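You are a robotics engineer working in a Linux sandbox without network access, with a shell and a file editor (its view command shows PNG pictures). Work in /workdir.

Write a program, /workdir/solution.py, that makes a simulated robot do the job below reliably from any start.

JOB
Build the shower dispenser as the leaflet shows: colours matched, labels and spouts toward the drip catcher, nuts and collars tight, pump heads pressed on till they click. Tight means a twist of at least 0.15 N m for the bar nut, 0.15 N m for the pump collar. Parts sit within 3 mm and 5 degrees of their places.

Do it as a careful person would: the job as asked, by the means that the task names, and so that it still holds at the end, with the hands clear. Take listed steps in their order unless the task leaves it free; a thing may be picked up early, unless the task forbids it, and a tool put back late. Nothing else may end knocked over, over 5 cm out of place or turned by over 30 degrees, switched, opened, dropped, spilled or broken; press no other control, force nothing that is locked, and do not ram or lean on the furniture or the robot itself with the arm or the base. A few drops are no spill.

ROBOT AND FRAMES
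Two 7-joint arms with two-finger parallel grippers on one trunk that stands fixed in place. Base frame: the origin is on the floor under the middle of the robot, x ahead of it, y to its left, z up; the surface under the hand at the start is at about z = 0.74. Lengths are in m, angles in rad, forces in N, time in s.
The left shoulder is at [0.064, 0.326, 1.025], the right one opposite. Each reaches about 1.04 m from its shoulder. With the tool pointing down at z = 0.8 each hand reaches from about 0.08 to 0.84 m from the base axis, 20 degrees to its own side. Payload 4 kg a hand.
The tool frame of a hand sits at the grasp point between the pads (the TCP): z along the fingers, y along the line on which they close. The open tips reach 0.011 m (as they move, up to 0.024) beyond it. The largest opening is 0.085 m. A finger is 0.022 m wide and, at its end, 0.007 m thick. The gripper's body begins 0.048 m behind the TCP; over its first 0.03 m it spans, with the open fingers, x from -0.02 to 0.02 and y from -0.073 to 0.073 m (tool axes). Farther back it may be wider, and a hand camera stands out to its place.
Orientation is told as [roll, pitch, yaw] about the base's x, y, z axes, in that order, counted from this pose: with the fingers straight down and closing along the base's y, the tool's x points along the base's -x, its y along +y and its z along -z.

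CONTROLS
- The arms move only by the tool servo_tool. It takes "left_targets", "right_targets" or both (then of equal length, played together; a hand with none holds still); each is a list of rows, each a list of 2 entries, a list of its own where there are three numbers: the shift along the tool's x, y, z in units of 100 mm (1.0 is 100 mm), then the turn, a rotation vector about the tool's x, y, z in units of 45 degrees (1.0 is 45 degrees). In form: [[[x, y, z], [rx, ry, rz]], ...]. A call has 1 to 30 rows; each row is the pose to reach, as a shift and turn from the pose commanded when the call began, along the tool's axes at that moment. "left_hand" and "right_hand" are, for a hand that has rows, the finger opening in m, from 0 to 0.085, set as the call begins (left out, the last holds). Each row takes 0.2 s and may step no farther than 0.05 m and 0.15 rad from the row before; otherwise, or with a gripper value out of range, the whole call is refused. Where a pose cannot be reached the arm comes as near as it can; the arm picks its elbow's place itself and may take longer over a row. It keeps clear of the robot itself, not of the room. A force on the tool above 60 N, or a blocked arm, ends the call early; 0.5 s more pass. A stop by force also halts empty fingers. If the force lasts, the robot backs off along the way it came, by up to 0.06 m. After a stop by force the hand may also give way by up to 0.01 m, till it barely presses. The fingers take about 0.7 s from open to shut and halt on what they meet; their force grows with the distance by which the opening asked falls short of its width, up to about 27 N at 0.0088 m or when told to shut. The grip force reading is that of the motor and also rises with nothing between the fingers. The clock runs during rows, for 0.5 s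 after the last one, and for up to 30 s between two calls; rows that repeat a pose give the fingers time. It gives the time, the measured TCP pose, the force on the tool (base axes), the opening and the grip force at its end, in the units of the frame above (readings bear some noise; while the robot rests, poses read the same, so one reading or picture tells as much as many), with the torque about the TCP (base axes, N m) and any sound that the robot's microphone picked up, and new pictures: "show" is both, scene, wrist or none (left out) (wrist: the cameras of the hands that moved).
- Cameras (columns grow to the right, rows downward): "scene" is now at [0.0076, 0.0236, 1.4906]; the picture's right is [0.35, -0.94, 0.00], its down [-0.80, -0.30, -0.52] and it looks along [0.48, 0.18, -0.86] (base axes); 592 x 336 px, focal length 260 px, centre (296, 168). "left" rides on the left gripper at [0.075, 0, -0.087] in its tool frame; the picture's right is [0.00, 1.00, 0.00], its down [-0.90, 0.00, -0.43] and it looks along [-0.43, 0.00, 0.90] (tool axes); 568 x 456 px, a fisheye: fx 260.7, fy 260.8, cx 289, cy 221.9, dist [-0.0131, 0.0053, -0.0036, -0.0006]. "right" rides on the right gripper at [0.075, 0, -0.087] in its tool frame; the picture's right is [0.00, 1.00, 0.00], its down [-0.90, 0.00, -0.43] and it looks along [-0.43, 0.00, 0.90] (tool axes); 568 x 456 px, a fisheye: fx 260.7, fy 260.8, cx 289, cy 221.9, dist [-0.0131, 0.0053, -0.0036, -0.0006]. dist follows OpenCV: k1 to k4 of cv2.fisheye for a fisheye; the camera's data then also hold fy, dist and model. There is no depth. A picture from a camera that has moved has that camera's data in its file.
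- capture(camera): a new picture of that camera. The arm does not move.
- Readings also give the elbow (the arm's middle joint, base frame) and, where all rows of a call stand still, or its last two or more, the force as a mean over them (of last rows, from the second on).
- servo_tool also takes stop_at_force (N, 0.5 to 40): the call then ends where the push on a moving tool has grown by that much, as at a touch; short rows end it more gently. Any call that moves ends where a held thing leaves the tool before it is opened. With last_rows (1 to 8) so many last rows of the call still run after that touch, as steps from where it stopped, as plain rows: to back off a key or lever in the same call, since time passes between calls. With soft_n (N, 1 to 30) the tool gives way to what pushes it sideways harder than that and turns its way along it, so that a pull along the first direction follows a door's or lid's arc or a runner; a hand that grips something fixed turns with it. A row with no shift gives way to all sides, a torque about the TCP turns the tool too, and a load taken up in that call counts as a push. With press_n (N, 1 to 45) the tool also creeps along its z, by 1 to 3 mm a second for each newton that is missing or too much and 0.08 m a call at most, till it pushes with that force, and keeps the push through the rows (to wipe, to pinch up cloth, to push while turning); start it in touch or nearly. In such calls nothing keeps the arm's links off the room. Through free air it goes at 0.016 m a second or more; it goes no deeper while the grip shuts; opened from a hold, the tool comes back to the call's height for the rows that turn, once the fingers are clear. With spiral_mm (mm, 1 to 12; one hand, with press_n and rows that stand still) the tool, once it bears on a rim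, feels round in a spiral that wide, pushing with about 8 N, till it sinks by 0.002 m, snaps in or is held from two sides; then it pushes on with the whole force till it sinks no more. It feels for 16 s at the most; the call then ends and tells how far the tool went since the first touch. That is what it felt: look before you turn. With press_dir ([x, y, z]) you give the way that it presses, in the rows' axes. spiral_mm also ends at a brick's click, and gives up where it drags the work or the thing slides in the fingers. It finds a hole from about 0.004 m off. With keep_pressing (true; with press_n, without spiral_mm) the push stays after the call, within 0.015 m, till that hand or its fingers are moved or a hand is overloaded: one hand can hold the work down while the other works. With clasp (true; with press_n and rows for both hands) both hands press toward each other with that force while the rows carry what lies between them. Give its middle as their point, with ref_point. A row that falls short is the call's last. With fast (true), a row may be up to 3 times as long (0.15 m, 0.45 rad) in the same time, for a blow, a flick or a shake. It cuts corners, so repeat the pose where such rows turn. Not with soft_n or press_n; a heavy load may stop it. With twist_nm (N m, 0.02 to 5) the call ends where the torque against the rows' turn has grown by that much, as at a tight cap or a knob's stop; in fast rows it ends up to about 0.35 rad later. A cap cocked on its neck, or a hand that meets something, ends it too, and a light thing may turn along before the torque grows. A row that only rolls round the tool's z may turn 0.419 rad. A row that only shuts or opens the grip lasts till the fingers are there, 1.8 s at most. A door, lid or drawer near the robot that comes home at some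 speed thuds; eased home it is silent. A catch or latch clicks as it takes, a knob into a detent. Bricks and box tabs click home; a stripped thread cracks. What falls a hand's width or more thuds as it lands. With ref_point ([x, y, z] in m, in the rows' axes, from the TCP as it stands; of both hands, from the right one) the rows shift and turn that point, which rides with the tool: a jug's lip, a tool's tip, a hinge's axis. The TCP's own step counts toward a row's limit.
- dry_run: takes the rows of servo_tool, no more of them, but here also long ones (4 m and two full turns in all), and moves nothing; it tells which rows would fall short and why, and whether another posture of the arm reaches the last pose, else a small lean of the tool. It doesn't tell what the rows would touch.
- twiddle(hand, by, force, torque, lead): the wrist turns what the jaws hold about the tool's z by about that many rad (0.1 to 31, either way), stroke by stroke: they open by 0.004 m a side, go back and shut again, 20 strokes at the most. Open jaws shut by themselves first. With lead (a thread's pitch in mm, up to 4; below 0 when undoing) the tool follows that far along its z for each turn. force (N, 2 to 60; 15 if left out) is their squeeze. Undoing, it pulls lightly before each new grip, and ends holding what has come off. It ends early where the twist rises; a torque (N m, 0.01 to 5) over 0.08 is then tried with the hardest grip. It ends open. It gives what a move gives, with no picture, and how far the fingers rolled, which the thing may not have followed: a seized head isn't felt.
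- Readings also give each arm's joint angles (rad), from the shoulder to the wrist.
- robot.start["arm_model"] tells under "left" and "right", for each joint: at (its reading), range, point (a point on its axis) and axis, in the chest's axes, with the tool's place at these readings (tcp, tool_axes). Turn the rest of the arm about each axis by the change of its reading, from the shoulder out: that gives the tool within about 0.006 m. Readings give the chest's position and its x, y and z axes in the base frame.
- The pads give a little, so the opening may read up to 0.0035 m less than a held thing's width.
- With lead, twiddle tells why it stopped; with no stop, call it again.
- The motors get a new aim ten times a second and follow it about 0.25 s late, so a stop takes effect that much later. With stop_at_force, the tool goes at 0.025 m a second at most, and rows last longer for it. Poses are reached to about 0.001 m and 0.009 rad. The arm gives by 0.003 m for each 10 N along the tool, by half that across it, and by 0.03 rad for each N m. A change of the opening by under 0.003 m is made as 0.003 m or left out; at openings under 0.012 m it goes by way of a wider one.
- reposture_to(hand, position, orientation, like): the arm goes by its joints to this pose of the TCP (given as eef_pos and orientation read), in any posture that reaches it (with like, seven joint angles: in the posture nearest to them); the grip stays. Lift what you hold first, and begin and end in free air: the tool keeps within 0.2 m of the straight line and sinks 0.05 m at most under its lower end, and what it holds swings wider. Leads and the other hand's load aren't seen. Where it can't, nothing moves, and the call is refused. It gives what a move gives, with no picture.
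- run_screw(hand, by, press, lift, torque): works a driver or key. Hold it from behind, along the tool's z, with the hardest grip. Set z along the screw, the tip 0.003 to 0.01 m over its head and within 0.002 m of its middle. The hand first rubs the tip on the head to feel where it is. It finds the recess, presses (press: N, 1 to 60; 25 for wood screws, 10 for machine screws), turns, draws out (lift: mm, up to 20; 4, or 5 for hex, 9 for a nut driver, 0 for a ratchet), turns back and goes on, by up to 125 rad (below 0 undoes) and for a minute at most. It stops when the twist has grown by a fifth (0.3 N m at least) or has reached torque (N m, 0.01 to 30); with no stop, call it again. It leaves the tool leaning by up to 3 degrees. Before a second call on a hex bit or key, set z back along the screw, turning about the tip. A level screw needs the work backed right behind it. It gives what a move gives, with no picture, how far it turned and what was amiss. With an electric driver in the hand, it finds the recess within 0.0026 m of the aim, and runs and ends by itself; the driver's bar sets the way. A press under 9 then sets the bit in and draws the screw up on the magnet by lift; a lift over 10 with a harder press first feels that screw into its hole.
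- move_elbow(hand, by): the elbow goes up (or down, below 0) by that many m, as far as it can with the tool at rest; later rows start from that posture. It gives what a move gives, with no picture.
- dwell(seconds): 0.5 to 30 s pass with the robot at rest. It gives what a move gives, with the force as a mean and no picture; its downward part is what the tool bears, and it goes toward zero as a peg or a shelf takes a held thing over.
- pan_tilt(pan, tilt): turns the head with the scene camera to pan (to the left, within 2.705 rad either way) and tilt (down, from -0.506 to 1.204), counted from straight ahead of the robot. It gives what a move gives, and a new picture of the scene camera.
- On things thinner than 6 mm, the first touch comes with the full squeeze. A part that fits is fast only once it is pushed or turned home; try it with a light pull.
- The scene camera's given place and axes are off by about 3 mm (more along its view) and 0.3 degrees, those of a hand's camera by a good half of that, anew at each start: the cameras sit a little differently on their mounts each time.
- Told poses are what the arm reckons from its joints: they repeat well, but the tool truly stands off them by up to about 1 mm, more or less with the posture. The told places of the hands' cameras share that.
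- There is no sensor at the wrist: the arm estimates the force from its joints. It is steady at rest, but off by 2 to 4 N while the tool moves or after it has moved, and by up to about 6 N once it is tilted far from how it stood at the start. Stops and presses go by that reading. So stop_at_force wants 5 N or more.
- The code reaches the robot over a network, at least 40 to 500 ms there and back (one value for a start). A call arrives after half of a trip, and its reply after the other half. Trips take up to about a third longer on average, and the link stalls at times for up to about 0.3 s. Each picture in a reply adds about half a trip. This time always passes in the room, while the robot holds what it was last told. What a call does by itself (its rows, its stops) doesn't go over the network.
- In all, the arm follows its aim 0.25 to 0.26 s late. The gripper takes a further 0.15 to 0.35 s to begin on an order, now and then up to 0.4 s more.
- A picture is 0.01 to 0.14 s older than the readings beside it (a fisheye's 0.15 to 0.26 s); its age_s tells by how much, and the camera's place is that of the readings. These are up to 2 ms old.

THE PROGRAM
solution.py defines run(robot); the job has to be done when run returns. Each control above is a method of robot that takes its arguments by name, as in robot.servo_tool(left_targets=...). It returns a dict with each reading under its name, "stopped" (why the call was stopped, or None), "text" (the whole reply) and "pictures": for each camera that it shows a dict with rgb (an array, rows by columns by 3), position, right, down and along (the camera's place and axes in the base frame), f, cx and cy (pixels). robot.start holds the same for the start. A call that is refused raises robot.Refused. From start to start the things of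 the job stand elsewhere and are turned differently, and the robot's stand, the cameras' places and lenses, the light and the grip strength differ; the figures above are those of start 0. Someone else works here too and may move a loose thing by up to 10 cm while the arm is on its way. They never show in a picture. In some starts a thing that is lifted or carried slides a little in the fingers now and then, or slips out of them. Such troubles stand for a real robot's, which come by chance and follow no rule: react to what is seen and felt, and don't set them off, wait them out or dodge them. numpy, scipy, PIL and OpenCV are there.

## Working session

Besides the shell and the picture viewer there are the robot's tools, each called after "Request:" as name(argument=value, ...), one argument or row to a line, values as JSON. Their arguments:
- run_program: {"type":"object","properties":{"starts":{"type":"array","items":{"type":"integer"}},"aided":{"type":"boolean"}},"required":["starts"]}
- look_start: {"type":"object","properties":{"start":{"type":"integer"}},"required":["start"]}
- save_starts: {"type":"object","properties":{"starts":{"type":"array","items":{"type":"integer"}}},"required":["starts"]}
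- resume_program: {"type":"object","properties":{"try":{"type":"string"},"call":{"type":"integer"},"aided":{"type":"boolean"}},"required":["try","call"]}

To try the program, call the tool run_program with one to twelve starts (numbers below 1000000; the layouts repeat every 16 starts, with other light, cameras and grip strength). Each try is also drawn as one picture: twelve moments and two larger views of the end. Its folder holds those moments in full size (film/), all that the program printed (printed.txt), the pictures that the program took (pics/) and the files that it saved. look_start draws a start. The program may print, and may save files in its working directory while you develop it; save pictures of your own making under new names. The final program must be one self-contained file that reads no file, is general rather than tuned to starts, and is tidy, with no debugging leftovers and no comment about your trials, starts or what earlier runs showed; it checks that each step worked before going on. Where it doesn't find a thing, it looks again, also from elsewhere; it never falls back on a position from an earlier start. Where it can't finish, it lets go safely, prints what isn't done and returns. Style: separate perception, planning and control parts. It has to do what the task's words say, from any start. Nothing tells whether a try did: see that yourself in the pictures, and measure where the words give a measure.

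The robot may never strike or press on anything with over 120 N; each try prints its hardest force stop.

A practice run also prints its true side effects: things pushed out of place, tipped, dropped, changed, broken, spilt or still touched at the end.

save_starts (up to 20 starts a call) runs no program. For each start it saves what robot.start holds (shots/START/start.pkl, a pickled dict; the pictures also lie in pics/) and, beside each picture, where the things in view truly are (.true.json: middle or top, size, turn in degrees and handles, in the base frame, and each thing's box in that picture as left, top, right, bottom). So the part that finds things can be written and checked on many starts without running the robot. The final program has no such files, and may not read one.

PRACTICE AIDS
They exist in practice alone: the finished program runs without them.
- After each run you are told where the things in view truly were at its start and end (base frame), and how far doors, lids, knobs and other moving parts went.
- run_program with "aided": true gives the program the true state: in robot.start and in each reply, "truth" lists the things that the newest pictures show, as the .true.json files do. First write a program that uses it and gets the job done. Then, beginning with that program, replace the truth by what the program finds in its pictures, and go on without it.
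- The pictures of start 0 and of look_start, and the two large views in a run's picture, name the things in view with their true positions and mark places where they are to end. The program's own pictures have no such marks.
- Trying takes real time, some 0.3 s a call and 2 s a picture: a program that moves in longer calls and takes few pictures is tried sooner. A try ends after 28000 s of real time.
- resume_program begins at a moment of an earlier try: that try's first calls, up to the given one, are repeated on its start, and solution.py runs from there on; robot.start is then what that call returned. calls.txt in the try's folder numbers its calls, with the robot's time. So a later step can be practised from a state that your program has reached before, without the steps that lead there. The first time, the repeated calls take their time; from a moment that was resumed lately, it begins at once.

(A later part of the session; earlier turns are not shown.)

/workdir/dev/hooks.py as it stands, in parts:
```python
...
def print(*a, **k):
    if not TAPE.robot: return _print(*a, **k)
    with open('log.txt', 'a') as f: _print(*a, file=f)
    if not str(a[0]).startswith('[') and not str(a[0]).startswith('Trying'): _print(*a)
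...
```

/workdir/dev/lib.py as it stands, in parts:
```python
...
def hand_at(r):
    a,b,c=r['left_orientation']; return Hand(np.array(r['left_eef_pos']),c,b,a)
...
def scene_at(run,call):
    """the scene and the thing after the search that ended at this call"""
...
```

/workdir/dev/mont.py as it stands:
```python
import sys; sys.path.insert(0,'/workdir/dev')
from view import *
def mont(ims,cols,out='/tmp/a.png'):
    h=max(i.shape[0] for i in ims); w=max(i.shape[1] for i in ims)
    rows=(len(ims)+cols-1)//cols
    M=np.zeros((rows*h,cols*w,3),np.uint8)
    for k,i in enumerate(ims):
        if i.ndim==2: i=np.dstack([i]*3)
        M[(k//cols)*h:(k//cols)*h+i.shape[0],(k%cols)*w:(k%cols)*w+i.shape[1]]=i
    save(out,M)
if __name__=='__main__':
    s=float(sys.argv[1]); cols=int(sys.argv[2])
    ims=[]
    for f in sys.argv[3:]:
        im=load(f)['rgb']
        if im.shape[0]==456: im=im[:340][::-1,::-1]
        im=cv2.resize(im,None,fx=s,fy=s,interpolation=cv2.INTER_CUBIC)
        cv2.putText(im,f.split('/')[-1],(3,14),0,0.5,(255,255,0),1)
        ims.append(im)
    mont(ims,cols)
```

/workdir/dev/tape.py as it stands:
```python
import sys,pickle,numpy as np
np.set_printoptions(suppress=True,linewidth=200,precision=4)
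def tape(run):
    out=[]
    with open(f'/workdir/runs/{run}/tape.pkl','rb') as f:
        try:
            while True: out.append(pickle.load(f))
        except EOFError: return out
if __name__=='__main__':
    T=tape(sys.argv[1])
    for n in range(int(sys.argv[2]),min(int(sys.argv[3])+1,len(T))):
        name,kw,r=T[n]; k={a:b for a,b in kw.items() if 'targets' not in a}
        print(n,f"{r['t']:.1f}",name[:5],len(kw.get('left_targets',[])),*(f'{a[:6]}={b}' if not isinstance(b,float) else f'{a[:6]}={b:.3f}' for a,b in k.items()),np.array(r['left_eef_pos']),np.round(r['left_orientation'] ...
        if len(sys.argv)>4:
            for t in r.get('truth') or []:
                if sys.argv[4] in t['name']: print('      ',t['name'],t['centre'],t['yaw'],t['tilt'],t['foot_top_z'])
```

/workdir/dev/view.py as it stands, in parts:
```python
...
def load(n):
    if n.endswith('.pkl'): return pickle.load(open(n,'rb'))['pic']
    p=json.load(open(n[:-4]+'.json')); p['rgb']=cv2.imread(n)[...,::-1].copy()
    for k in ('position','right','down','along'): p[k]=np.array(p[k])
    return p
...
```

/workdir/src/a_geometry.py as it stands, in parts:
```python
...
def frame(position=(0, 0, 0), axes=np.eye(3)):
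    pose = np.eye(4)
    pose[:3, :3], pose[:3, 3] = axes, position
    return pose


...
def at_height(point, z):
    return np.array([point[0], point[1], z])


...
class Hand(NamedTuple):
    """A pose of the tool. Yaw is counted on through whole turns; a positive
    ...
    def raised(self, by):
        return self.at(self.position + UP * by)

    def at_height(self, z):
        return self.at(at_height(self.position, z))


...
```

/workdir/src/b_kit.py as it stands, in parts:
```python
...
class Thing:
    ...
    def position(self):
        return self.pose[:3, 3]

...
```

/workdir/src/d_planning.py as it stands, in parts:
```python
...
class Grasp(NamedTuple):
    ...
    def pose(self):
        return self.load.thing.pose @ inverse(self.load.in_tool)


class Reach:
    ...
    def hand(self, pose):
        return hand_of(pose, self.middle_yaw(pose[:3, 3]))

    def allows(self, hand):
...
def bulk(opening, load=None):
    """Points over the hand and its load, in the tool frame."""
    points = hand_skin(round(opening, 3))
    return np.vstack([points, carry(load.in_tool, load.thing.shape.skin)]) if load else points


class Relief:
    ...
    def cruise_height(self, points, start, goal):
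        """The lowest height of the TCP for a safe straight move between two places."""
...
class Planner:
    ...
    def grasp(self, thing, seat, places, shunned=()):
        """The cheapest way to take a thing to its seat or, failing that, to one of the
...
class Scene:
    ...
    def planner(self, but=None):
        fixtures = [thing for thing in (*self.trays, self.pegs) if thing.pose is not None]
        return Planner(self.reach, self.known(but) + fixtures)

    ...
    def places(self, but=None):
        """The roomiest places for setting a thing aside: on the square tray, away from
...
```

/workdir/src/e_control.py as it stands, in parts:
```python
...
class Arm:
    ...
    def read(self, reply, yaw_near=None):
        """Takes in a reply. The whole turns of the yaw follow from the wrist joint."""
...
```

```bash
cd /workdir; cat src/f_job.py | sed -n 135,575p
```

```text
class Scout:
    """Takes pictures and keeps the scene up to date."""

    def __init__(self, carrier):
        self.carrier, self.arm, self.scene = carrier, carrier.arm, carrier.scene
        self.reach, self.stand = self.scene.reach, self.scene.stand
        self.mount = np.zeros(6)

    def look(self, hand, near=False, **options):
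        """The view from a pose; a near one is reached in a straight line."""
        (self.carrier.move if near else self.carrier.travel)(hand, hold=2, show="wrist", **options)
        pose, load = self.arm.hand.pose, self.carrier.load
        held = load and (load.thing.shape, pose @ load.in_tool)
        return View(self.arm.reply["pictures"]["left"], self.mount, pose, self.arm.width, held)

    def take_stock(self, views, low, high, things):
        """Confirms the things where they were, or else finds them in the area."""
        for thing in things:
            found = thing.pose is not None and sighted(views, thing, thing.pose, 0.005)
            thing.pose = settled(views, thing, found.pose) if found and found.score > FOUND else None
        plan = Plan(views, low, high)
        for thing in things:
            if thing.pose is None and thing.kind is not CORES:  # which stand only in their rack
                found = discover(plan, thing, self.scene.known())
                thing.pose = settled(views, thing, found.pose) if found else None

    def survey(self, things):
        """Looks over the whole table for those of the things that aren't found, and
        again from elsewhere if need be. Returns the last views."""
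        views = []
        for shift in ((0, 0), (0, 0.10), (0.05, -0.06)):
            missing = [thing for thing in things if thing.pose is None]
            if missing:
                views = [self.look(hand) for hand in survey_hands(shift) if self.reach.allows(hand)]
                self.take_stock(views, *TABLE_AREA, missing)
        for thing in things:
            if thing.pose is None:
                raise Impasse(f"the {thing.kind.name} isn't to be seen")
        return views

    def views_over(self, places, floor):
        """Views with the camera over those of the places that the arm gets to, the TCP
        no lower than the floor."""
        planner, points, views = self.scene.planner(), self.carrier.bulk(), []
        for place in places:
            with suppress(OutOfReach):
                views.append(self.look(planner.overlook(place, points, floor)))
        return views

    def find_again(self, thing):
        """Looks for a thing round its last place, upright or fallen, then everywhere."""
        last = thing.pose
        if last is not None and not thing.fallen:
            centre, span = thing.position, 0.13 + thing.shape.radius
            views = self.views_over(places_round(self.reach, centre, 0.07), 0.99)
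            self.take_stock(views, centre - span, centre + span, [thing])
        elif thing.fallen and not thing.strayed and self.examine(thing):
            return
        if last is not None and thing.kind.rescue and (thing.fallen or thing.pose is None):
            centre, bounds = carry(last, thing.shape.middle)[:2], self.scene.bounds()
            thing.strayed = True
            if self.find_fallen(thing, np.clip([centre - 0.19, centre + 0.19], *bounds)):
                return
            thing.pose, thing.fallen, thing.hunts = None, False, thing.hunts + 1
            if thing.hunts > 3:
                raise Impasse(f"the {thing.kind.name} is lost")
            if self.find_fallen(thing, bounds):
                return
            thing.pose, thing.fallen = None, False
        try:
            self.survey([thing])
        except Impasse:
            thing.pose = last
            raise
        if thing.strayed:
            self.examine(thing)

    def search(self, thing, views, area, floors, knots, guesses=()):
        """The fits of a fallen part among the known things, the best first."""
        planner, rescue = self.scene.planner(but=thing), thing.kind.rescue

        def possible(pose):
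            return (carry(pose, rescue.solid.middle)[0] < self.reach.back
                    and planner.relief.could_bear(thing.shape, pose))

        for view in views:
            view.ignore(planner.things, planner.relief)
        guesses = [*guesses, *fallen_guesses(views, rescue, area, floors, planner.relief, knots)]
        return discover_fallen(views, thing, guesses, possible)

    def find_fallen(self, thing, area):
        """Searches an area for a part that may lie any way up. Returns whether it was found."""
        rescue, thing.pose = thing.kind.rescue, None
        floors = [TRAY + 0.003, *(TABLE + perch for perch in rescue.perches)]
        views, margin = self.views_over(places_over(*area), 0.99), rescue.solid.radius / 2
        for found in self.search(thing, views, area + [[-margin], [margin]], floors, 2 + len(views) // 3)[:3]:
            thing.pose = found.pose
            if self.examine(thing):
                return True
        return False

    def examine(self, thing):
        """Looks closely at how a fallen part lies. Returns whether it is there."""
        size, middle = thing.kind.rescue.solid.radius, thing.middle
        foot = carry(thing.pose, thing.shape.hull)[:, 2].min()
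        places = [middle, *places_round(self.reach, middle, 0.06 + 0.2 * size)]
        views = self.views_over(places, middle[2] + 0.04 + size)
        nearby = [frame((x, y, 0)) @ thing.pose for x, y in product((0, -0.006, 0.006), repeat=2)]
        fits = self.search(thing, views, (middle - 0.03 - size, middle + 0.03 + size), [foot], 2, nearby)
        if not fits or fits[0].all_round < (0.42 if thing.strayed else 0.35):
            return False
        thing.pose, thing.fallen = true_lie(views, thing, fits[0], self.scene.planner(but=thing).relief)
        thing.strayed = False
        return True

    def find_trays(self, views):
        """Finds the trays under the bar and the rack. The leaflet stands behind them."""
        bar = next(thing for thing in self.scene.loose if thing.kind is BARS)
        for tray, content in zip(self.scene.trays, (bar, self.scene.rack)):
            found = discover(Plan(views, content.position - 0.3, content.position + 0.3), tray, [])
            tray.pose = found and settled(views, tray, found.pose)
        self.reach.back = 0.03 + max(carry(thing.pose, thing.shape.hull)[:, 0].max()
                                     for thing in self.scene.planner().things)

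    def calibrate(self):
        """Measures the camera's mount on the stand's dots. Returns their colours."""
        high, low = calibration_hands(self.reach, self.stand.pose)
        views = [self.look(hand) for hand in high]
        found = None
        if views and sighted(views[-1:], self.stand, self.stand.pose, 0.008):
            self.carrier.travel(low[0])
            views += [self.look(hand, near=True) for hand in low]
            found = calibrate(views, self.stand.pose)
        if not found:
            self.find_again(self.stand)
            raise Setback("the stand's dots aren't clear")
        self.mount, self.stand.pose = found
        colours = [colour_at(views, self.stand.pose @ frame((x, 0, 0)), 0.010, 0.012) for x in POCKETS]
        if set(colours) != set(COLOURS):
            raise Setback("the colours of the stand's dots aren't clear")
        return colours

    def find_everything(self):
        """Finds the stand, calibrates on it, and then finds the parts. Returns the
        colours of the stand's dots."""
        views = self.survey([self.stand])
        colours = persist(self.calibrate)
        for view in views:
            view.remount(self.mount)
        parts = [self.scene.rack, *self.scene.loose]
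        self.take_stock(views, *TABLE_AREA, parts)
        self.survey(parts)
        self.find_trays(views)
        self.scene.unpack_rack()
        return colours

    def sight(self, views, thing, reach):
        """The fit of a loose thing near its pose, if it is there. A core may melt into its
        rack, and is then placed by the rack until the fingers have missed it."""
        found, rack = sighted(views, thing, thing.pose, reach), self.scene.rack
        if found or thing.kind is not CORES or thing.strayed:
            return found
        found = fit(views, rack.shape, rack.pose, sliding(rack.shape, 0.003))
        hole = min(RACK_HOLES, key=lambda hole: spacing(carry(rack.pose, hole), thing.position))
        return found._replace(pose=found.pose @ frame(hole)) if found.score > SEEN else None

    def spot(self, thing):
        """Brings a loose thing's pose up to date, wherever it now is. Returns a fresh
        view of it from above, unless it lies fallen."""
        for _ in range(3):
            if thing.pose is not None and not thing.fallen:
                aside = 0.04 * heading(self.reach.middle_yaw(thing.position) + TURN / 4)
                point = thing.position + aside * (thing.kind is CORES)
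                opening = thing.kind.span + TAKING
                view = self.look(self.scene.planner().overlook(point, bulk(opening)), opening=opening)
                found = self.sight([view], thing, 0.006)
                if found:
                    thing.pose = frame(at_height(found.pose[:3, 3], thing.position[2]), found.pose[:3, :3])
                    return view
            self.find_again(thing)
            if thing.fallen:
                return None
        raise Setback(f"the {thing.kind.name} can't be made out")

    def find_label(self, flask):
        """Turns the flask's frame so that the label is its front."""
        faces = [flask.pose @ upright((0, 0, 0), k * TURN / 4) for k in range(4)]
        for pose in sorted(faces, key=lambda pose: -pose[:3, 1] @ (flask.position - self.arm.shoulder)):
            hand = self.scene.planner().overlook(carry(pose, (0, -0.11, 0)), self.carrier.bulk(),
                                                 yaw=yaw_of(pose) + TURN / 4)
            if hand and has_label(self.look(hand), pose):
                flask.pose = pose
                return
        raise Setback("no label shows on the flask")

    def close_in(self, grasp, first_view):
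        """Brings the open fingers just over a thing and refines its pose from there."""
        thing = grasp.load.thing
        hand = peek(self.reach.hand(grasp.pose), thing)
        views = [first_view, self.look(hand, opening=grasp.opening)]
        found = self.sight(views[1:], thing, 0.003) and self.sight(views, thing, 0.003)
        if found:
            thing.pose = settled(views, thing, found.pose)
        elif not grasp.blind and thing.kind is not CORES:
            raise Setback(f"the {thing.kind.name} isn't where it was")

    def look_at_seat(self, step, hover):
        """Two views of a seat, the second from the pose that hover() gives; the
        stand's pose is brought up to date. Returns the views."""
        for _ in range(3):
            aside = 0.06 * hover().pose[:3, 1] * (step.kind is BARS)
            point = self.scene.start(step)[:3, 3] + aside
            views = [self.look(self.scene.planner().vantage(hover(), point, self.carrier.bulk()))]
            if self.follow_stand(views):
                views.append(self.look(hover()))
                if self.follow_stand(views[1:]) and self.follow_stand(views):
                    return views
            self.find_again(self.stand)
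        raise Setback("the stand can't be made out")

    def follow_stand(self, views):
        """Refines the stand's pose; it counts as pushed only where that fits clearly better."""
        firm, pushed = (fit(views, self.stand.shape, self.stand.pose, sliding(STAND, reach))
                        for reach in (0.0005, 0.006))
        found = pushed if pushed.score > firm.score + 0.05 else firm
        if found.score > FOUND:
            self.stand.pose = found.pose
        return found.score > FOUND

    def true_start(self, step, views):
        """Where the step's part is to be set, centred on what guides it there."""
        start, edges = self.scene.start(step), self.stand.shape.edges
        if step.kind.guide is None:
            return start
        near = np.hypot(edges[:, 0] - step.seat[0], edges[:, 1] - step.seat[1]) < 0.0175
        guide = self.stand.shape.showing(edges[near & (edges[:, 2] > step.kind.guide)])
        found = fit(views, guide, self.stand.pose, sliding(guide, 0.002)[:2])
        return found.pose @ inverse(self.stand.pose) @ start if found.score > SEEN else start

    def check_grip(self, view):
        """Measures how the load lies in the fingers, and returns whether that showed.
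        A catcher shows too little of it."""
        load = self.carrier.load
        if load.thing.kind is not CATCHERS:
            found = grip_seen(view, load.thing.kind, view.hand_pose @ load.in_tool)
            if found.score > SEEN:
                self.carrier.load = load._replace(in_tool=inverse(view.hand_pose) @ found.pose)
                return True
        return False

    def inspect(self, thing):
        """Measures a part that the hand has just left on the stand. Returns whether
        it was seen there."""
        here, planner, points = self.arm.commanded, self.scene.planner(), self.carrier.bulk()
        above = here.at_height(planner.relief.cruise_height(points, here, here) + 0.01)
        views = [self.look(above, near=True)]
        aside = -0.06 * self.stand.pose[:3, 1] * thing.kind.long
        for turn in (0, TURN / 4, -TURN / 4):
            hand = planner.overlook(thing.position + aside, points, yaw=here.yaw + turn)
            views += [self.look(hand)] if hand else []
            self.follow_stand(views[-2:])
            found = seated(views[-2:], thing.kind, thing.pose)
            thing.fallen = thing.strayed = not found
            if found:
                thing.pose = found.pose
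                return True
        return False


# =============================================================================
# The job
# =============================================================================

def persist(action, *arguments, tries=5):
    for left in reversed(range(tries)):
        try:
            return action(*arguments)
        except Setback as setback:
            if not left or isinstance(setback, Impasse):
                raise
            print(f"Trying again: {setback}.")


class Builder:
    """Carries out the leaflet's steps."""

    TIGHTENING = 0.22   # N m

    def __init__(self, robot):
        self.robot, self.arm = robot, Arm(robot, "left")
        self.scene = Scene(Reach(self.arm.shoulder))
        self.carrier = Carrier(self.arm, self.scene)
        self.scout = Scout(self.carrier)
        self.steps = leaflet(COLOURS)
        self.begin_step()

    def begin_step(self):
        self.part = None    # the part that has been taken for the step
        self.on_seat = False
        self.shunned = []   # the grasps that have failed
        self.fumbles = 0    # how often it hasn't gone onto its seat with this grip

    def build(self):
        right = Arm(self.robot, "right")
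        right.move(right.hand.at_height(max(right.hand.position[2], 1.15)))
        right.move(right.hand.at((0.25, -0.58, 1.15)))
        self.carrier.untangle()
        self.steps = leaflet(self.scout.find_everything())
        while self.steps:
            persist(self.install, self.steps[0], tries=14)
            self.scene.fitted(self.part, self.steps.pop(0))
            self.begin_step()

    def install(self, step):
        """Takes a step on from wherever it stands."""
        self.carrier.untangle()
        load = self.carrier.load
        if load and (self.fumbles >= 2 or load.thing is not self.part):
            self.carrier.put_back()
        if not (self.on_seat or self.carrier.load):
            part = self.part or self.choose(step)
            self.pick(part, self.scene.start(step))
            self.begin_step()
            self.part = part
        if not self.on_seat:
            self.place(step)
        if step.kind.lead:
            self.screw(step)

    def choose(self, step):
        """Of the parts that would do for a step, the one that is easiest to take."""
        def cost(thing):
            return np.inf if thing.pose is None else self.grasp(thing, self.scene.start(step)).cost

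        options = [thing for thing in self.scene.loose
                   if thing.kind is step.kind and thing.colour == step.colour]
        return min(options, key=cost) if len(options) > 1 else options[0]

    def grasp(self, thing, seat=None):
        return self.scene.planner(but=thing).grasp(thing, seat, self.scene.places(but=thing), self.shunned)

    def pick(self, thing, seat=None):
        """Takes a thing up for a seat, or for setting it aside."""
        view = self.scout.spot(thing)
        if len(self.shunned) > 1 and not thing.fallen and thing.kind is not CORES:
            self.scout.examine(thing)   # it may not be standing as it seems from above
        if thing.kind is FLASKS and seat is not None and not thing.fallen:
            self.scout.find_label(thing)
        grasp = self.grasp(thing, seat)
        if not grasp.load:
            if seat is not None:
                self.make_room(thing)
            raise Setback(f"there was no room to grasp the {thing.kind.name}")
        self.shunned.append(grasp.pose)
        if thing.fallen or grasp.load.makeshift:
            self.carrier.travel(self.scene.reach.hand(grasp.pose).raised(0.03), opening=grasp.opening)
        else:
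            self.scout.close_in(grasp, view)
        self.shunned.append(grasp.pose)     # twice, if it is the fingers that fail
        self.carrier.take(grasp)

    def make_room(self, thing):
        """Sets aside the nearest neighbour of a thing that can be taken."""
        gaps = {other: self.scene.gap(thing.middle, other)
                for other in self.scene.known(but=thing) if other in self.scene.loose}
        for other in sorted(gaps, key=gaps.get):
            if gaps[other] < 0.09 and self.grasp(other).load:
                self.pick(other)
                return self.carrier.set_aside()

    def place(self, step):
        """Sets the load on its seat, lets go, and checks how it sits."""
        kind, carrier, scene = step.kind, self.carrier, self.scene
        self.fumbles += 1
        cost, pose = scene.planner().seating(carrier.load, scene.start(step))
        if np.isinf(cost):
            carrier.set_aside()
            raise Setback(f"the {kind.name} was set down for a better grip")
        way_round = inverse(scene.start(step)) @ pose

        def hand_for(start):
            return scene.reach.hand(start @ way_round @ inverse(carrier.load.in_tool))

        def hover():
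            return hand_for(scene.start(step)).raised(kind.entry - kind.drive + 0.025)

        views = self.scout.look_at_seat(step, hover)
        if not self.scout.check_grip(views[-1]) and kind is HEADS:
            raise Setback("the way that the spout points isn't clear")
        start = self.scout.true_start(step, views)
        goal = hand_for(start)
        carrier.move(goal.raised(kind.entry - kind.drive + 0.005))
        carrier.insert(goal)
        if kind is HEADS:   # it would tip off its stem if it were let go before the click
            carrier.press_home(goal.position[2] - kind.drive)
            carrier.let_go(scene.seat(step))
        else:
            carrier.let_go(start)
            if not (self.scout.inspect(self.part) and scene.sits(self.part, step, kind.drive)):
                raise Setback(f"the {kind.name} doesn't sit right")
        self.on_seat = True

    def screw(self, step):
        """Runs a nut or collar down its thread till it is tight."""
        kind, part = step.kind, self.part
        centre = at_height(part.position, self.scene.start(step)[2, 3])
        hand = Hand(centre + grip(kind, 0, 0)[:3, 3], self.scene.reach.middle_yaw(centre))
        self.carrier.travel(hand, opening=kind.span + TAKING)
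        thread = TURN * kind.drive / kind.lead
        rolled, tight = self.arm.screw(thread + 5 * TURN, kind.lead, self.TIGHTENING)
        part.pose = frame(centre - UP * kind.drive)
        seen = self.scout.inspect(part)
        if not tight or (rolled < 0.8 * thread and not (seen and self.scene.sits(part, step))):
            self.carrier.travel(hand.raised(part.position[2] - centre[2]))
            self.arm.screw(-rolled - TURN, -kind.lead, self.TIGHTENING)
            self.on_seat, part.pose = False, frame(centre)
            self.carrier.move(opening=kind.span + LEAVING, hold=4)
            raise Setback(f"the {kind.name} doesn't run down tight")

    def withdraw(self):
        """Puts down what the hand still holds, in the open if it can, and takes the hand clear."""
        carrier = self.carrier
        for action in (carrier.untangle, carrier.put_back, carrier.abandon):
            if carrier.load:
                with suppress(Setback, self.robot.Refused):
                    action()
        with suppress(Setback, self.robot.Refused):
            carrier.rise()


def run(robot):
    builder = Builder(robot)
    try:
        builder.build()
    except Exception as trouble:
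        print(f"Stopped: {trouble}. Not done: {', '.join(map(str, builder.steps))}.")
    builder.withdraw()
```

```bash
cd /workdir; grep -n "def hand_blocks" -A32 src/b_kit.py src/a_geometry.py src/c_perception.py | cut -d- -f3- | head -60; grep -n "class Block" -A45 src/a_geometry.py; grep -n "hand_blocks\|def disc\|def box" src/*; cat /tmp/v10.py
```

```text
src/b_kit.py:238:def hand_blocks(opening):
    """The gripper and its camera, in the tool frame."""
    tip, half, knuckle = tip_reach(opening), opening / 2, 0.069 - (0.085 - opening) ** 2
    blocks = [Block(0.016, 0.070, -0.055, -0.048), Block(0.040, 0.070, -0.100, -0.055),
              disc(0.040, -0.300, -0.098),
              Block(0.022, 0.040, -0.120, -0.080, x=-0.048),
              Block(0.060, 0.028, -0.125, -0.080, x=0.068),
              Block(0.050, 0.094, -0.170, -0.130, x=0.055)]
    for side in (-1, 1):
        blocks += [Block(0.022, 0.008, tip - 0.038, tip, y=side * (half + 0.004)),
                   Block(0.039, 0.031, tip - 0.062, tip - 0.038, y=side * (half + 0.0155))]
        for outer, back in zip(np.linspace(half + 0.031, knuckle, 4)[1:], (0.053, 0.067, 0.082)):
            blocks.append(Block(0.027, 0.030, -0.092, tip - back, y=side * (outer - 0.015)))
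    return blocks
117:class Block(NamedTuple):
118-    """An upright prism with a rounded rectangle for its outline."""
119-    length: float
120-    width: float
121-    bottom: float
122-    top: float
123-    corner: float = 0.0
124-    x: float = 0.0
125-    y: float = 0.0
126-    holes: tuple = ()       # (offset along x, radius) of round holes through it
127-    sharp: bool = True      # whether its edges show well in a picture
128-
129-    def shifted(self, by):
130-        return self._replace(x=self.x + by[0], y=self.y + by[1],
131-                             bottom=self.bottom + by[2], top=self.top + by[2])
132-
133-    def margin(self, points):
134-        """How far outside the outline the points lie, seen from above."""
135-        x, y = points[..., 0] - self.x, points[..., 1] - self.y
136-        a = np.abs(x) - self.length / 2 + self.corner
137-        b = np.abs(y) - self.width / 2 + self.corner
138-        side = (np.hypot(np.maximum(a, 0), np.maximum(b, 0))
139-                + np.minimum(np.maximum(a, b), 0) - self.corner)
140-        for offset, radius in self.holes:
141-            side = np.maximum(side, radius - np.hypot(x - offset, y))
142-        return side
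143-
144-    def skin(self, pitch=0.006):
145-        """Points spread over the block's surface."""
146-        sizes = np.array([self.length, self.width, self.top - self.bottom])
147-        axes = [np.linspace(-size / 2, size / 2, 2 + int(size / pitch)) for size in sizes]
148-        grid = np.stack(np.meshgrid(*axes), -1).reshape(-1, 3)
149-        points = grid + (self.x, self.y, (self.bottom + self.top) / 2)
150-        margin = self.margin(points)
151-        outer = (margin > -pitch) | np.isclose(np.abs(grid[:, 2]), sizes[2] / 2)
152-        return np.vstack([points[outer & (margin < 0.001)], self.corners(2 + len(axes[2]) // 3)])
153-
154-    def corners(self, levels=2):
155-        """Points whose hull is the block, with round corners as polygons."""
156-        angles = (np.arange(16) + 0.5) * TURN / 16
157-        c, s = np.cos(angles), np.sin(angles)
158-        x = self.x + np.sign(c) * (self.length / 2 - self.corner) + c * self.corner
159-        y = self.y + np.sign(s) * (self.width / 2 - self.corner) + s * self.corner
160-        heights = np.linspace(self.bottom, self.top, levels)
161-        return np.unique([(a, b, z) for a, b in zip(x, y) for z in heights], axis=0)
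162-
src/a_geometry.py:180:def disc(radius, bottom, top, bore=0.0, **more):
src/b_kit.py:238:def hand_blocks(opening):
src/c_perception.py:36:        gripper = [b for b in hand_blocks(opening) if b.x == 0 and b.top > -0.09]
src/c_perception.py:430:def discover(plan, thing, others):
src/c_perception.py:509:def discover_fallen(views, thing, guesses, possible):
src/d_planning.py:72:    points = np.vstack([block.skin() for block in hand_blocks(opening)])
exec(open('/workdir/dev/lib.py').read())
for run,call in [('037_start173',366),('037_start174',304),('037_start174',334),('037_start175',348),('037_start175',446),('037_start175',541),('037_start175',572),('037_start177',312),('037_start177',341),('037_start182',343),('037_start182',432),('031_start118',360)]:
    S,t,a=scene_at(run,call); P=S.planner(but=t); seat=S.stand.pose@frame((0,0,0.04))
    g=P.grasp(t,seat,S.places(but=t))
    if not g.load: print(run,call,'none'); continue
    h=S.reach.hand(g.pose); tcp=inverse(g.load.in_tool)[:3,3]
    land=P.landing(g.load,S.places(but=t))[1] if g.load.makeshift else None
    low=carry(h.pose,bulk(g.load.span))[:,2].min()
    print(run,call,t.middle,f'cost {g.cost:.1f} makeshift {g.load.makeshift} pitch {h.pitch:.2f} roll {h.roll:.2f} span {g.load.span:.4f} open {g.opening:.3f} r {np.hypot(*tcp[:2]):.4f} z {tcp[2]:.3f} land {land is not None and carry(land,CORE.middle)} tray {S.trays[0].position[:2]}')
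```

```bash
cd /workdir; ls runs | tail -8; cat runs/038_start188/printed.txt | head -40; cat dev/lib.py | head -60
```

```text
037_start181
037_start182
038_start183
038_start184
038_start185
038_start186
038_start187
038_start188
Stopped: the arm fell short. Not done: pump core, pump core, collar, collar, collar, pump head, pump head, pump head.
import sys,pickle,time,glob; sys.path.insert(0,'/workdir/dev')
for _f in sorted(glob.glob('/workdir/src/[a-f]_*.py')): exec(compile(open(_f).read(),_f,'exec'))
np.set_printoptions(suppress=True,linewidth=200,precision=4)
import mont as _m
def data(s,mount=np.zeros(6)):
    d=pickle.load(open(glob.glob(f'/workdir/runs/*_start{s}/data.pkl')[0],'rb')); V={}
    for l in d['log']: V.setdefault(l['tag'],[]).append(View(l['pic'],mount,frame(l['p'],l['axes']),l['w']))
    return V,d['truth']
def draw(view,shape,pose,half=None,scale=4,in_hand=False,text='',gamma=0.7):
    t=Trace(view,shape,pose,in_hand); c=t.pixels.mean(0) if len(t.pixels) else view.project(pose[:3,3])
    half=half or int(np.abs(t.pixels-c).max()+12); 
    M=np.array([[scale,0,-(c[0]-half)*scale],[0,scale,-(c[1]-half)*scale]],float)
    im=cv2.warpAffine((np.clip(view.rgb/255,0,1)**gamma*255).astype(np.uint8),M,(int(2*half*scale),)*2,flags=cv2.INTER_CUBIC)
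    for p,w in zip(t.pixels,t.weights/t.edges[:,SHARE]*.002): cv2.circle(im,tuple(((M[:,:2]@p+M[:,2])*16).astype(int)),16,(255,0,0) if w>.9 else (255,255,0) if w>.35 else (255,0,255),-1,cv2.LINE_AA,4)
    cv2.putText(im,text,(3,14),0,0.5,(255,255,255),3); cv2.putText(im,text,(3,14),0,0.5,(0,0,0),1); return im
def truth_pose(t):
    n=t['name']; y=np.radians(t['yaw']); c=np.array(t['centre'])
    if 'stand' in n: return upright(at_height(c+0.027*heading(y+np.pi/2),TABLE),y)
    if 'head' in n: return upright(at_height(c+0.0195*heading(y+np.pi/2),TRAY),y)
    return upright(at_height(c,t['foot_top_z'][0]),y)
def caldata(s):
    V,T=data(s); st=[truth_pose(t) for t in T if 'stand' in t['name']][0]
    m,p=calibrate(V['cal'],st)
    for vs in V.values():
        for v in vs: v.remount(m)
    return V,T,m,p,st
from tape import tape
def hand_at(r):
    a,b,c=r['left_orientation']; return Hand(np.array(r['left_eef_pos']),c,b,a)
def tview(T,n,mount=np.zeros(6),held=None):
    r=T[n][2]; p=r['pictures']['left']; h=hand_at(r).pose
    return View(dict(p,rgb=cv2.imdecode(p['png'],1)),mount,h,r['left_grip_width'],held and (held[0],h@held[1]))
def mm(v): return np.round(np.asarray(v)*1000,1)
def notes(run):
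    out=[]
    with open(f'/workdir/runs/{run}/notes.pkl','rb') as f:
        try:
            while True: out.append(pickle.load(f))
        except EOFError: return out
KINDS={k.name:k for k in (CATCHERS,FLASKS,BARS,NUTS,RINGS,CORES,COLLARS,HEADS)}
ALL=dict(KINDS, **{k.name:k for k in (STANDS,RACKS,SQUARE_TRAYS,WIDE_TRAYS,PEGS)})
def scene_at(run,call):
    """the scene and the thing after the search that ended at this call"""
    N=notes(run); i=[j for j,(tag,n,k) in enumerate(N) if tag=='searched' and n==call][0]
    a=[k for tag,n,k in N[:i] if tag=='search'][-1]; b=N[i][2]
    inv=[Thing(ALL[n],None,p,sh and Shape([Block(*x) for x in sh[0]],sh[1],ALL[n].shape.period)) for n,p,sh in a['known']]
    R=Reach(np.array([.06,.33,1.025])); S=Scene(R)
    S.stand=[t for t in inv if t.kind is STANDS][0]; S.rack=[t for t in inv if t.kind is RACKS][0]
    S.trays=[t for t in inv if t.kind in (SQUARE_TRAYS,WIDE_TRAYS)]; S.loose=[t for t in inv if t.kind.rescue]
    R.back=0.03+max(carry(t.pose,t.shape.hull)[:,0].max() for t in inv)
    S.pegs.pose=S.rack.pose@upright((0,0,0),np.pi*(S.rack.pose[0,1]>0))
    t=Thing(KINDS[a['kind']],a['colour'],b['pose'],fallen=b['fallen']); S.loose.append(t)
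    return S,t,a
def top_view(S,extra=(),scale=900,path='/tmp/a.png'):
    im=np.full((int(.75*scale),int(1.3*scale),3),255,np.uint8); px=lambda p:np.c_[(0.9-p[:,1])*scale,(0.85-p[:,0])*scale].astype(np.int32)
    for t in S.planner().things:
        for b in t.shape.blocks: cv2.polylines(im,[cv2.convexHull(px(carry(t.pose,b.corners())))],True,(0,0,255) if t.fallen else (0,0,0),1)
    for p in extra:
        for q in px(np.atleast_2d(p)): cv2.circle(im,tuple(map(int,q)),1,(255,0,0),-1)
    cv2.imwrite(path,im); return im
```

```bash
cd /workdir; grep -n "" runs/038_start188/log.txt | sed -n '$=' ; grep -n "fell short" runs/038_start188/log.txt | head -20; tail -60 runs/038_start188/log.txt | cut -c1-220
```

```text
158
109:Trying again: the arm fell short.
113:Trying again: the arm fell short.
117:Trying again: the arm fell short.
121:Trying again: the arm fell short.
125:Trying again: the arm fell short.
129:Trying again: the arm fell short.
133:Trying again: the arm fell short.
137:Trying again: the arm fell short.
141:Trying again: the arm fell short.
145:Trying again: the arm fell short.
149:Trying again: the arm fell short.
153:Trying again: the arm fell short.
157:Stopped: the arm fell short. Not done: pump core, pump core, collar, collar, collar, pump head, pump head, pump head.
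[239 947s]    sits True [-1.7 -0.7  0. ] [0. 0. 0.]
[239 947s] STEP pump core 0.0 cpu 88
[241 954s]    at [ 0.5513 -0.0922  0.748 ] yaw 87 tilt 0 free z 0.7477 score 0.72
[244 959s]    picked w 0.0131 yaw-mid -0.13 pitch 0.15 roll 0.00 dev [-0.2 -0.1 -0.2]
[246 962s] DROP pump core share 0.40 at [0.4961 0.0446 1.0505]
Trying again: the pump core slipped out of the fingers.
[249 968s] STEP pump core 0.0 cpu 91
[258 986s]    fallen? 9 pump core ['[0.284 0.257 0.751] tilt 85 score 0.69 seen 1.43'] [([0.464, 0.149, 0.844], 0), ([0.284, 0.256, 0.749], 84), ([0.549, -0.163, 0.812], 0)]
[268 1034s]    fallen? 4 pump core ['[0.285 0.258 0.75 ] tilt 83 score 0.66 seen 1.43'] [([0.464, 0.149, 0.844], 0), ([0.284, 0.256, 0.749], 84)]
[268 1034s]    searched True fallen True tilt 90 cpu 143
Trying again: the arm fell short.
[269 1052s] STEP pump core 0.0 cpu 147
[281 1085s]    fallen? 4 pump core ['[0.284 0.257 0.751] tilt 85 score 0.67 seen 1.43'] [([0.464, 0.149, 0.844], 0), ([0.284, 0.256, 0.749], 84)]
[281 1085s]    searched True fallen True tilt 90 cpu 159
Trying again: the arm fell short.
[282 1110s] STEP pump core 0.0 cpu 171
[294 1142s]    fallen? 4 pump core ['[0.285 0.258 0.749] tilt 83 score 0.66 seen 1.43'] [([0.464, 0.149, 0.844], 0), ([0.284, 0.256, 0.749], 84)]
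[294 1142s]    searched True fallen True tilt 90 cpu 182
Trying again: the arm fell short.
[295 1174s] STEP pump core 0.0 cpu 203
[307 1206s]    fallen? 4 pump core ['[0.284 0.257 0.751] tilt 85 score 0.66 seen 1.43'] [([0.464, 0.149, 0.844], 0), ([0.284, 0.256, 0.749], 84)]
[307 1206s]    searched True fallen True tilt 90 cpu 216
Trying again: the arm fell short.
[308 1238s] STEP pump core 0.0 cpu 246
[320 1270s]    fallen? 4 pump core ['[0.284 0.257 0.75 ] tilt 84 score 0.65 seen 1.43'] [([0.464, 0.149, 0.844], 0), ([0.284, 0.256, 0.749], 84)]
[320 1270s]    searched True fallen True tilt 90 cpu 255
Trying again: the arm fell short.
[321 1297s] STEP pump core 0.0 cpu 272
[333 1329s]    fallen? 4 pump core ['[0.284 0.258 0.749] tilt 83 score 0.67 seen 1.43'] [([0.464, 0.149, 0.844], 0), ([0.284, 0.256, 0.749], 84)]
[333 1329s]    searched True fallen True tilt 90 cpu 281
Trying again: the arm fell short.
[334 1355s] STEP pump core 0.0 cpu 298
[346 1387s]    fallen? 4 pump core ['[0.284 0.257 0.75 ] tilt 84 score 0.66 seen 1.43'] [([0.464, 0.149, 0.844], 0), ([0.284, 0.256, 0.749], 84)]
[346 1387s]    searched True fallen True tilt 90 cpu 305
Trying again: the arm fell short.
[347 1410s] STEP pump core 0.0 cpu 320
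[359 1442s]    fallen? 4 pump core ['[0.285 0.258 0.749] tilt 83 score 0.66 seen 1.43'] [([0.464, 0.149, 0.844], 0), ([0.284, 0.256, 0.749], 84)]
[359 1442s]    searched True fallen True tilt 90 cpu 327
Trying again: the arm fell short.
[360 1470s] STEP pump core 0.0 cpu 342
[372 1497s]    fallen? 4 pump core ['[0.284 0.258 0.749] tilt 83 score 0.66 seen 1.43'] [([0.464, 0.149, 0.844], 0), ([0.284, 0.256, 0.749], 84)]
[372 1497s]    searched True fallen True tilt 90 cpu 354
Trying again: the arm fell short.
[373 1529s] STEP pump core 0.0 cpu 373
[385 1558s]    fallen? 4 pump core ['[0.284 0.257 0.75 ] tilt 86 score 0.65 seen 1.43'] [([0.464, 0.149, 0.844], 0), ([0.284, 0.256, 0.749], 84)]
[385 1558s]    searched True fallen True tilt 90 cpu 384
Trying again: the arm fell short.
[386 1589s] STEP pump core 0.0 cpu 402
[398 1620s]    fallen? 4 pump core ['[0.283 0.257 0.749] tilt 83 score 0.67 seen 1.43'] [([0.464, 0.149, 0.844], 0), ([0.284, 0.256, 0.749], 84)]
[398 1620s]    searched True fallen True tilt 90 cpu 412
Trying again: the arm fell short.
[399 1655s] STEP pump core 0.0 cpu 432
[411 1683s]    fallen? 4 pump core ['[0.285 0.258 0.75 ] tilt 83 score 0.67 seen 1.43'] [([0.464, 0.149, 0.844], 0), ([0.284, 0.256, 0.749], 84)]
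[411 1683s]    searched True fallen True tilt 90 cpu 446
Trying again: the arm fell short.
[412 1715s] STEP pump core 0.0 cpu 464
[424 1744s]    fallen? 4 pump core ['[0.284 0.258 0.749] tilt 83 score 0.65 seen 1.43'] [([0.464, 0.149, 0.844], 0), ([0.284, 0.256, 0.749], 84)]
[424 1744s]    searched True fallen True tilt 90 cpu 472
Stopped: the arm fell short. Not done: pump core, pump core, collar, collar, collar, pump head, pump head, pump head.
[426 1767s] END cpu 484
```

```bash
cd /workdir; cat > /tmp/w1.py <<'E'
exec(open('/workdir/dev/lib.py').read())
T=tape('038_start188')
for n in (267,268,269,270,281,282,283):
    name,args,r=T[n][:3]
    print(n,name,{k:(len(v) if k.endswith('targets') else v) for k,v in args.items()},np.round(r['left_eef_pos'],3),np.round(r['left_orientation'],2),np.round(r['left_joint angles'],2),r['stopped'])
S,t,a=scene_at('038_start188',268); P=S.planner(but=t); seat=S.stand.pose@frame((0,0,0.04))
g=P.grasp(t,seat,S.places(but=t)); h=S.reach.hand(g.pose); print(g.cost,g.load.makeshift,h)
R=S.reach
r=T[268][2]; here=R.hand(hand_at(r).pose); print(here)
goal=h.raised(0.03); pts=bulk(g.opening)
cr=S.planner().relief.cruise_height(pts,here,goal); print(cr)
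a=np.r_[here.at_height(max(cr,here.position[2])).position,here[1:]]; b=np.r_[goal.at_height(cr).position,goal[1:]]
for s in np.linspace(0,1,11):
    p=a+s*(b-a); hh=Hand(p[:3],*p[3:]); w=hh.position-0.31*hh.pose[:3,2]
    print(round(s,1),R.allows(hh),w,np.linalg.norm(w-R.shoulder).round(3),np.hypot(*(w-R.shoulder)[:2]).round(3))
E
export OMP_NUM_THREADS=1 OPENBLAS_NUM_THREADS=1; dev/py /tmp/w1.py
```

```text
267 servo_tool {'left_targets': 2} [0.282 0.258 0.916] [0.   0.   2.83] [ 0.41  0.02  0.1   2.33 -0.    0.79  0.01] None
268 servo_tool {'left_targets': 6, 'show': 'wrist'} [0.219 0.327 0.915] [ 0.   -0.15  3.12] [ 0.26 -0.04  0.24  2.41  0.01  0.92 -0.01] None
269 servo_tool {'left_targets': 15, 'left_hand': 0.0323578945330807} [0.223 0.303 0.915] [-0.    0.09 -2.99] [-0.   -0.23 -0.18  2.53 -0.01  0.75 -0.32] None
270 servo_tool {'left_targets': 5} [0.223 0.304 1.1  ] [ 0.    0.1  -2.99] [ 0.   -0.44 -0.1   2.   -0.02  1.49 -0.25] None
281 servo_tool {'left_targets': 6, 'show': 'wrist'} [0.22  0.328 0.916] [ 0.   -0.15  3.12] [-0.34 -0.03 -0.33  2.39 -0.01  0.93  0.04] None
282 servo_tool {'left_targets': 14, 'left_hand': 0.0323578945330807} [0.225 0.295 0.917] [-0.    0.14 -2.93] [-0.69 -0.35 -0.69  2.53 -0.27  0.77 -0.01] None
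283 servo_tool {'left_targets': 5} [0.225 0.296 1.1  ] [-0.    0.14 -2.93] [-0.57 -0.53 -0.37  2.   -0.18  1.5   0.03] None
1.7934002913807463 False Hand(position=array([0.2364, 0.2111, 0.7639]), yaw=np.float64(3.9114953546038502), pitch=np.float64(0.9999999999999398), roll=np.float64(-5.137489073097144e-07))
Hand(position=array([0.219 , 0.3271, 0.915 ]), yaw=np.float64(3.122), pitch=np.float64(-0.14800000000000002), roll=np.float64(0.0))
0.9158735207337653
0.0 True [0.2647 0.3262 1.2225] 0.284 0.205
0.1 False [0.231  0.3161 1.2257] 0.264 0.172
0.2 False [0.1974 0.3004 1.2248] 0.244 0.141
0.3 False [0.1651 0.2792 1.2199] 0.227 0.117
0.4 False [0.1352 0.253  1.211 ] 0.215 0.108
0.5 False [0.1085 0.2221 1.1982] 0.21 0.118
0.6 False [0.086  0.1875 1.1816] 0.213 0.145
0.7 False [0.0684 0.1498 1.1616] 0.226 0.18
0.8 False [0.0562 0.1102 1.1383] 0.247 0.22
0.9 True [0.0497 0.0697 1.1121] 0.275 0.26
1.0 True [0.0491 0.0295 1.0834] 0.306 0.301
```

```bash
cd /workdir; for p in 031 032 033 034 035 036 037 038; do cat runs/${p}_*/printed.txt runs/${p}_*/log.txt 2>/dev/null | grep -h "Trying again\|Stopped" | sed 's/Not done.*//' | sort | uniq -c | sort -rn | sed "s/^/$p /"; done; sed -n '/^class Hand/,/^def /p' src/a_geometry.py
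```

```text
031      12 Trying again: there was no room to grasp the pump core.
031       5 Trying again: the collar isn't where it was.
031       2 Trying again: the ring isn't where it was.
031       2 Trying again: the bar slipped out of the fingers.
031       2 Stopped: there was no room to grasp the pump core. 
031       1 Trying again: the pump core slipped out of the fingers.
031       1 Trying again: the nut slipped out of the fingers.
031       1 Trying again: the nut isn't where it was.
031       1 Trying again: the flask slipped out of the fingers.
031       1 Trying again: the drip catcher slipped out of the fingers.
031       1 Trying again: the drip catcher doesn't sit right.
031       1 Trying again: the bar doesn't go onto its seat.
032      12 Trying again: something is in the hand's way.
032       6 Trying again: the collar doesn't go onto its seat.
032       5 Trying again: the bar slipped out of the fingers.
032       4 Trying again: the collar isn't where it was.
032       2 Trying again: the pump head was set down for a better grip.
032       2 Trying again: the pump head isn't where it was.
032       2 Trying again: the flask was set down for a better grip.
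032       2 Trying again: the flask slipped out of the fingers.
032       2 Trying again: the drip catcher doesn't go onto its seat.
032       2 Trying again: the collar was set down for a better grip.
032       2 Stopped: the collar doesn't go onto its seat. 
032       2 Stopped: something is in the hand's way. 
032       1 Trying again: the ring slipped out of the fingers.
032       1 Trying again: the pump core doesn't sit right.
032       1 Trying again: the nut slipped out of the fingers.
032       1 Trying again: the nut isn't where it was.
032       1 Trying again: the fingers were held up beside the pump head.
032       1 Trying again: the drip catcher doesn't sit right.
032       1 Trying again: the collar slipped out of the fingers.
032       1 Trying again: the bar doesn't go onto its seat.
032       1 Trying again: stopped in row 1 (left hand): the held thing left the tool; the commanded pose is now the measured one.
033       4 Trying again: the pump head doesn't click.
033       2 Trying again: the nut isn't where it was.
033       2 Stopped: the pump core is lost. 
033       1 Trying again: the ring isn't where it was.
033       1 Trying again: the pump head was set down for a better grip.
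033       1 Trying again: the pump head slipped out of the fingers.
033       1 Trying again: the pump core can't be made out.
033       1 Trying again: the nut slipped out of the fingers.
033       1 Trying again: the drip catcher was set down for a better grip.
033       1 Trying again: the drip catcher slipped out of the fingers.
033       1 Trying again: the drip catcher isn't where it was.
033       1 Trying again: the drip catcher doesn't sit right.
033       1 Trying again: the collar isn't where it was.
033       1 Trying again: the arm fell short.
034       2 Trying again: the ring isn't where it was.
034       2 Trying again: the pump head doesn't go onto its seat.
034       2 Trying again: the nut isn't where it was.
034       2 Trying again: the flask slipped out of the fingers.
034       2 Trying again: the drip catcher doesn't sit right.
034       1 Trying again: the nut slipped out of the fingers.
034       1 Trying again: the fingers were held up beside the pump head.
034       1 Trying again: the bar slipped out of the fingers.
034       1 Trying again: the bar doesn't sit right.
035       2 Trying again: the pump head was set down for a better grip.
035       2 Trying again: the pump head isn't where it was.
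035       2 Trying again: the drip catcher isn't where it was.
035       1 Trying again: there was no room to grasp the drip catcher.
035       1 Trying again: the ring isn't where it was.
035       1 Trying again: the pump head slipped out of the fingers.
035       1 Trying again: the fingers were held up beside the pump head.
035       1 Trying again: the fingers missed the pump head.
035       1 Stopped: the pump head isn't to be seen. 
036       2 Trying again: the fingers were held up beside the pump head.
036       1 Trying again: the pump head was set down for a better grip.
036       1 Trying again: the pump head slipped out of the fingers.
037      12 Trying again: there was no room to grasp the pump head.
037       9 Trying again: the pump core slipped out of the fingers.
037       7 Trying again: the fingers missed the pump core.
037       6 Trying again: the ring slipped out of the fingers.
037       6 Trying again: the pump head slipped out of the fingers.
037       6 Stopped: the pump core isn't to be seen. 
037       5 Trying again: the nut slipped out of the fingers.
037       4 Trying again: the stand can't be made out.
037       4 Trying again: the pump head was set down for a better grip.
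037       4 Stopped: the pump head isn't to be seen. 
037       3 Trying again: the pump core was set down for a better grip.
037       3 Trying again: the nut was set down for a better grip.
037       3 Trying again: the fingers were held up beside the pump head.
037       3 Trying again: the collar slipped out of the fingers.
037       2 Trying again: the collar was set down for a better grip.
037       2 Trying again: something is in the hand's way.
037       2 Stopped: there was no room to grasp the pump head. 
037       2 Stopped: the pump head is lost. 
037       1 Trying again: the pump head isn't where it was.
037       1 Trying again: the pump head can't be made out.
037       1 Trying again: the nut isn't where it was.
037       1 Trying again: the flask was set down for a better grip.
037       1 Trying again: the flask slipped out of the fingers.
037       1 Trying again: the drip catcher doesn't sit right.
037       1 Trying again: the drip catcher doesn't go onto its seat.
037       1 Trying again: stopped in row 4 (left hand): the held thing left the tool; the commanded pose is now the measured one.
038      12 Trying again: there was no room to grasp the pump head.
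038      12 Trying again: the arm fell short.
038       9 Trying again: the pump core slipped out of the fingers.
038       3 Trying again: the pump core was set down for a better grip.
038       2 Trying again: the pump head was set down for a better grip.
038       2 Trying again: the bar doesn't sit right.
038       2 Stopped: there was no room to grasp the pump head. 
038       2 Stopped: the pump core isn't to be seen. 
038       2 Stopped: the arm fell short. 
038       1 Trying again: the pump head slipped out of the fingers.
038       1 Trying again: the pump head isn't where it was.
038       1 Trying again: the fingers were held up beside the pump head.
038       1 Trying again: the fingers were held up beside the pump core.
class Hand(NamedTuple):
    """A pose of the tool. Yaw is counted on through whole turns; a positive
    pitch leans the wrist away from the camera's side, about the closing axis."""
    position: np.ndarray
    yaw: float
    pitch: float = 0.0
    roll: float = 0.0

    @property
    def pose(self):
        axes = Rotation.from_euler("xyz", [self.roll, self.pitch, self.yaw]).as_matrix()
        return frame(self.position, axes @ FINGERS_DOWN)

    def at(self, position):
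        return self._replace(position=np.asarray(position, float))

    def raised(self, by):
        return self.at(self.position + UP * by)

    def at_height(self, z):
        return self.at(at_height(self.position, z))


def hand_of(pose, yaw_near):
```

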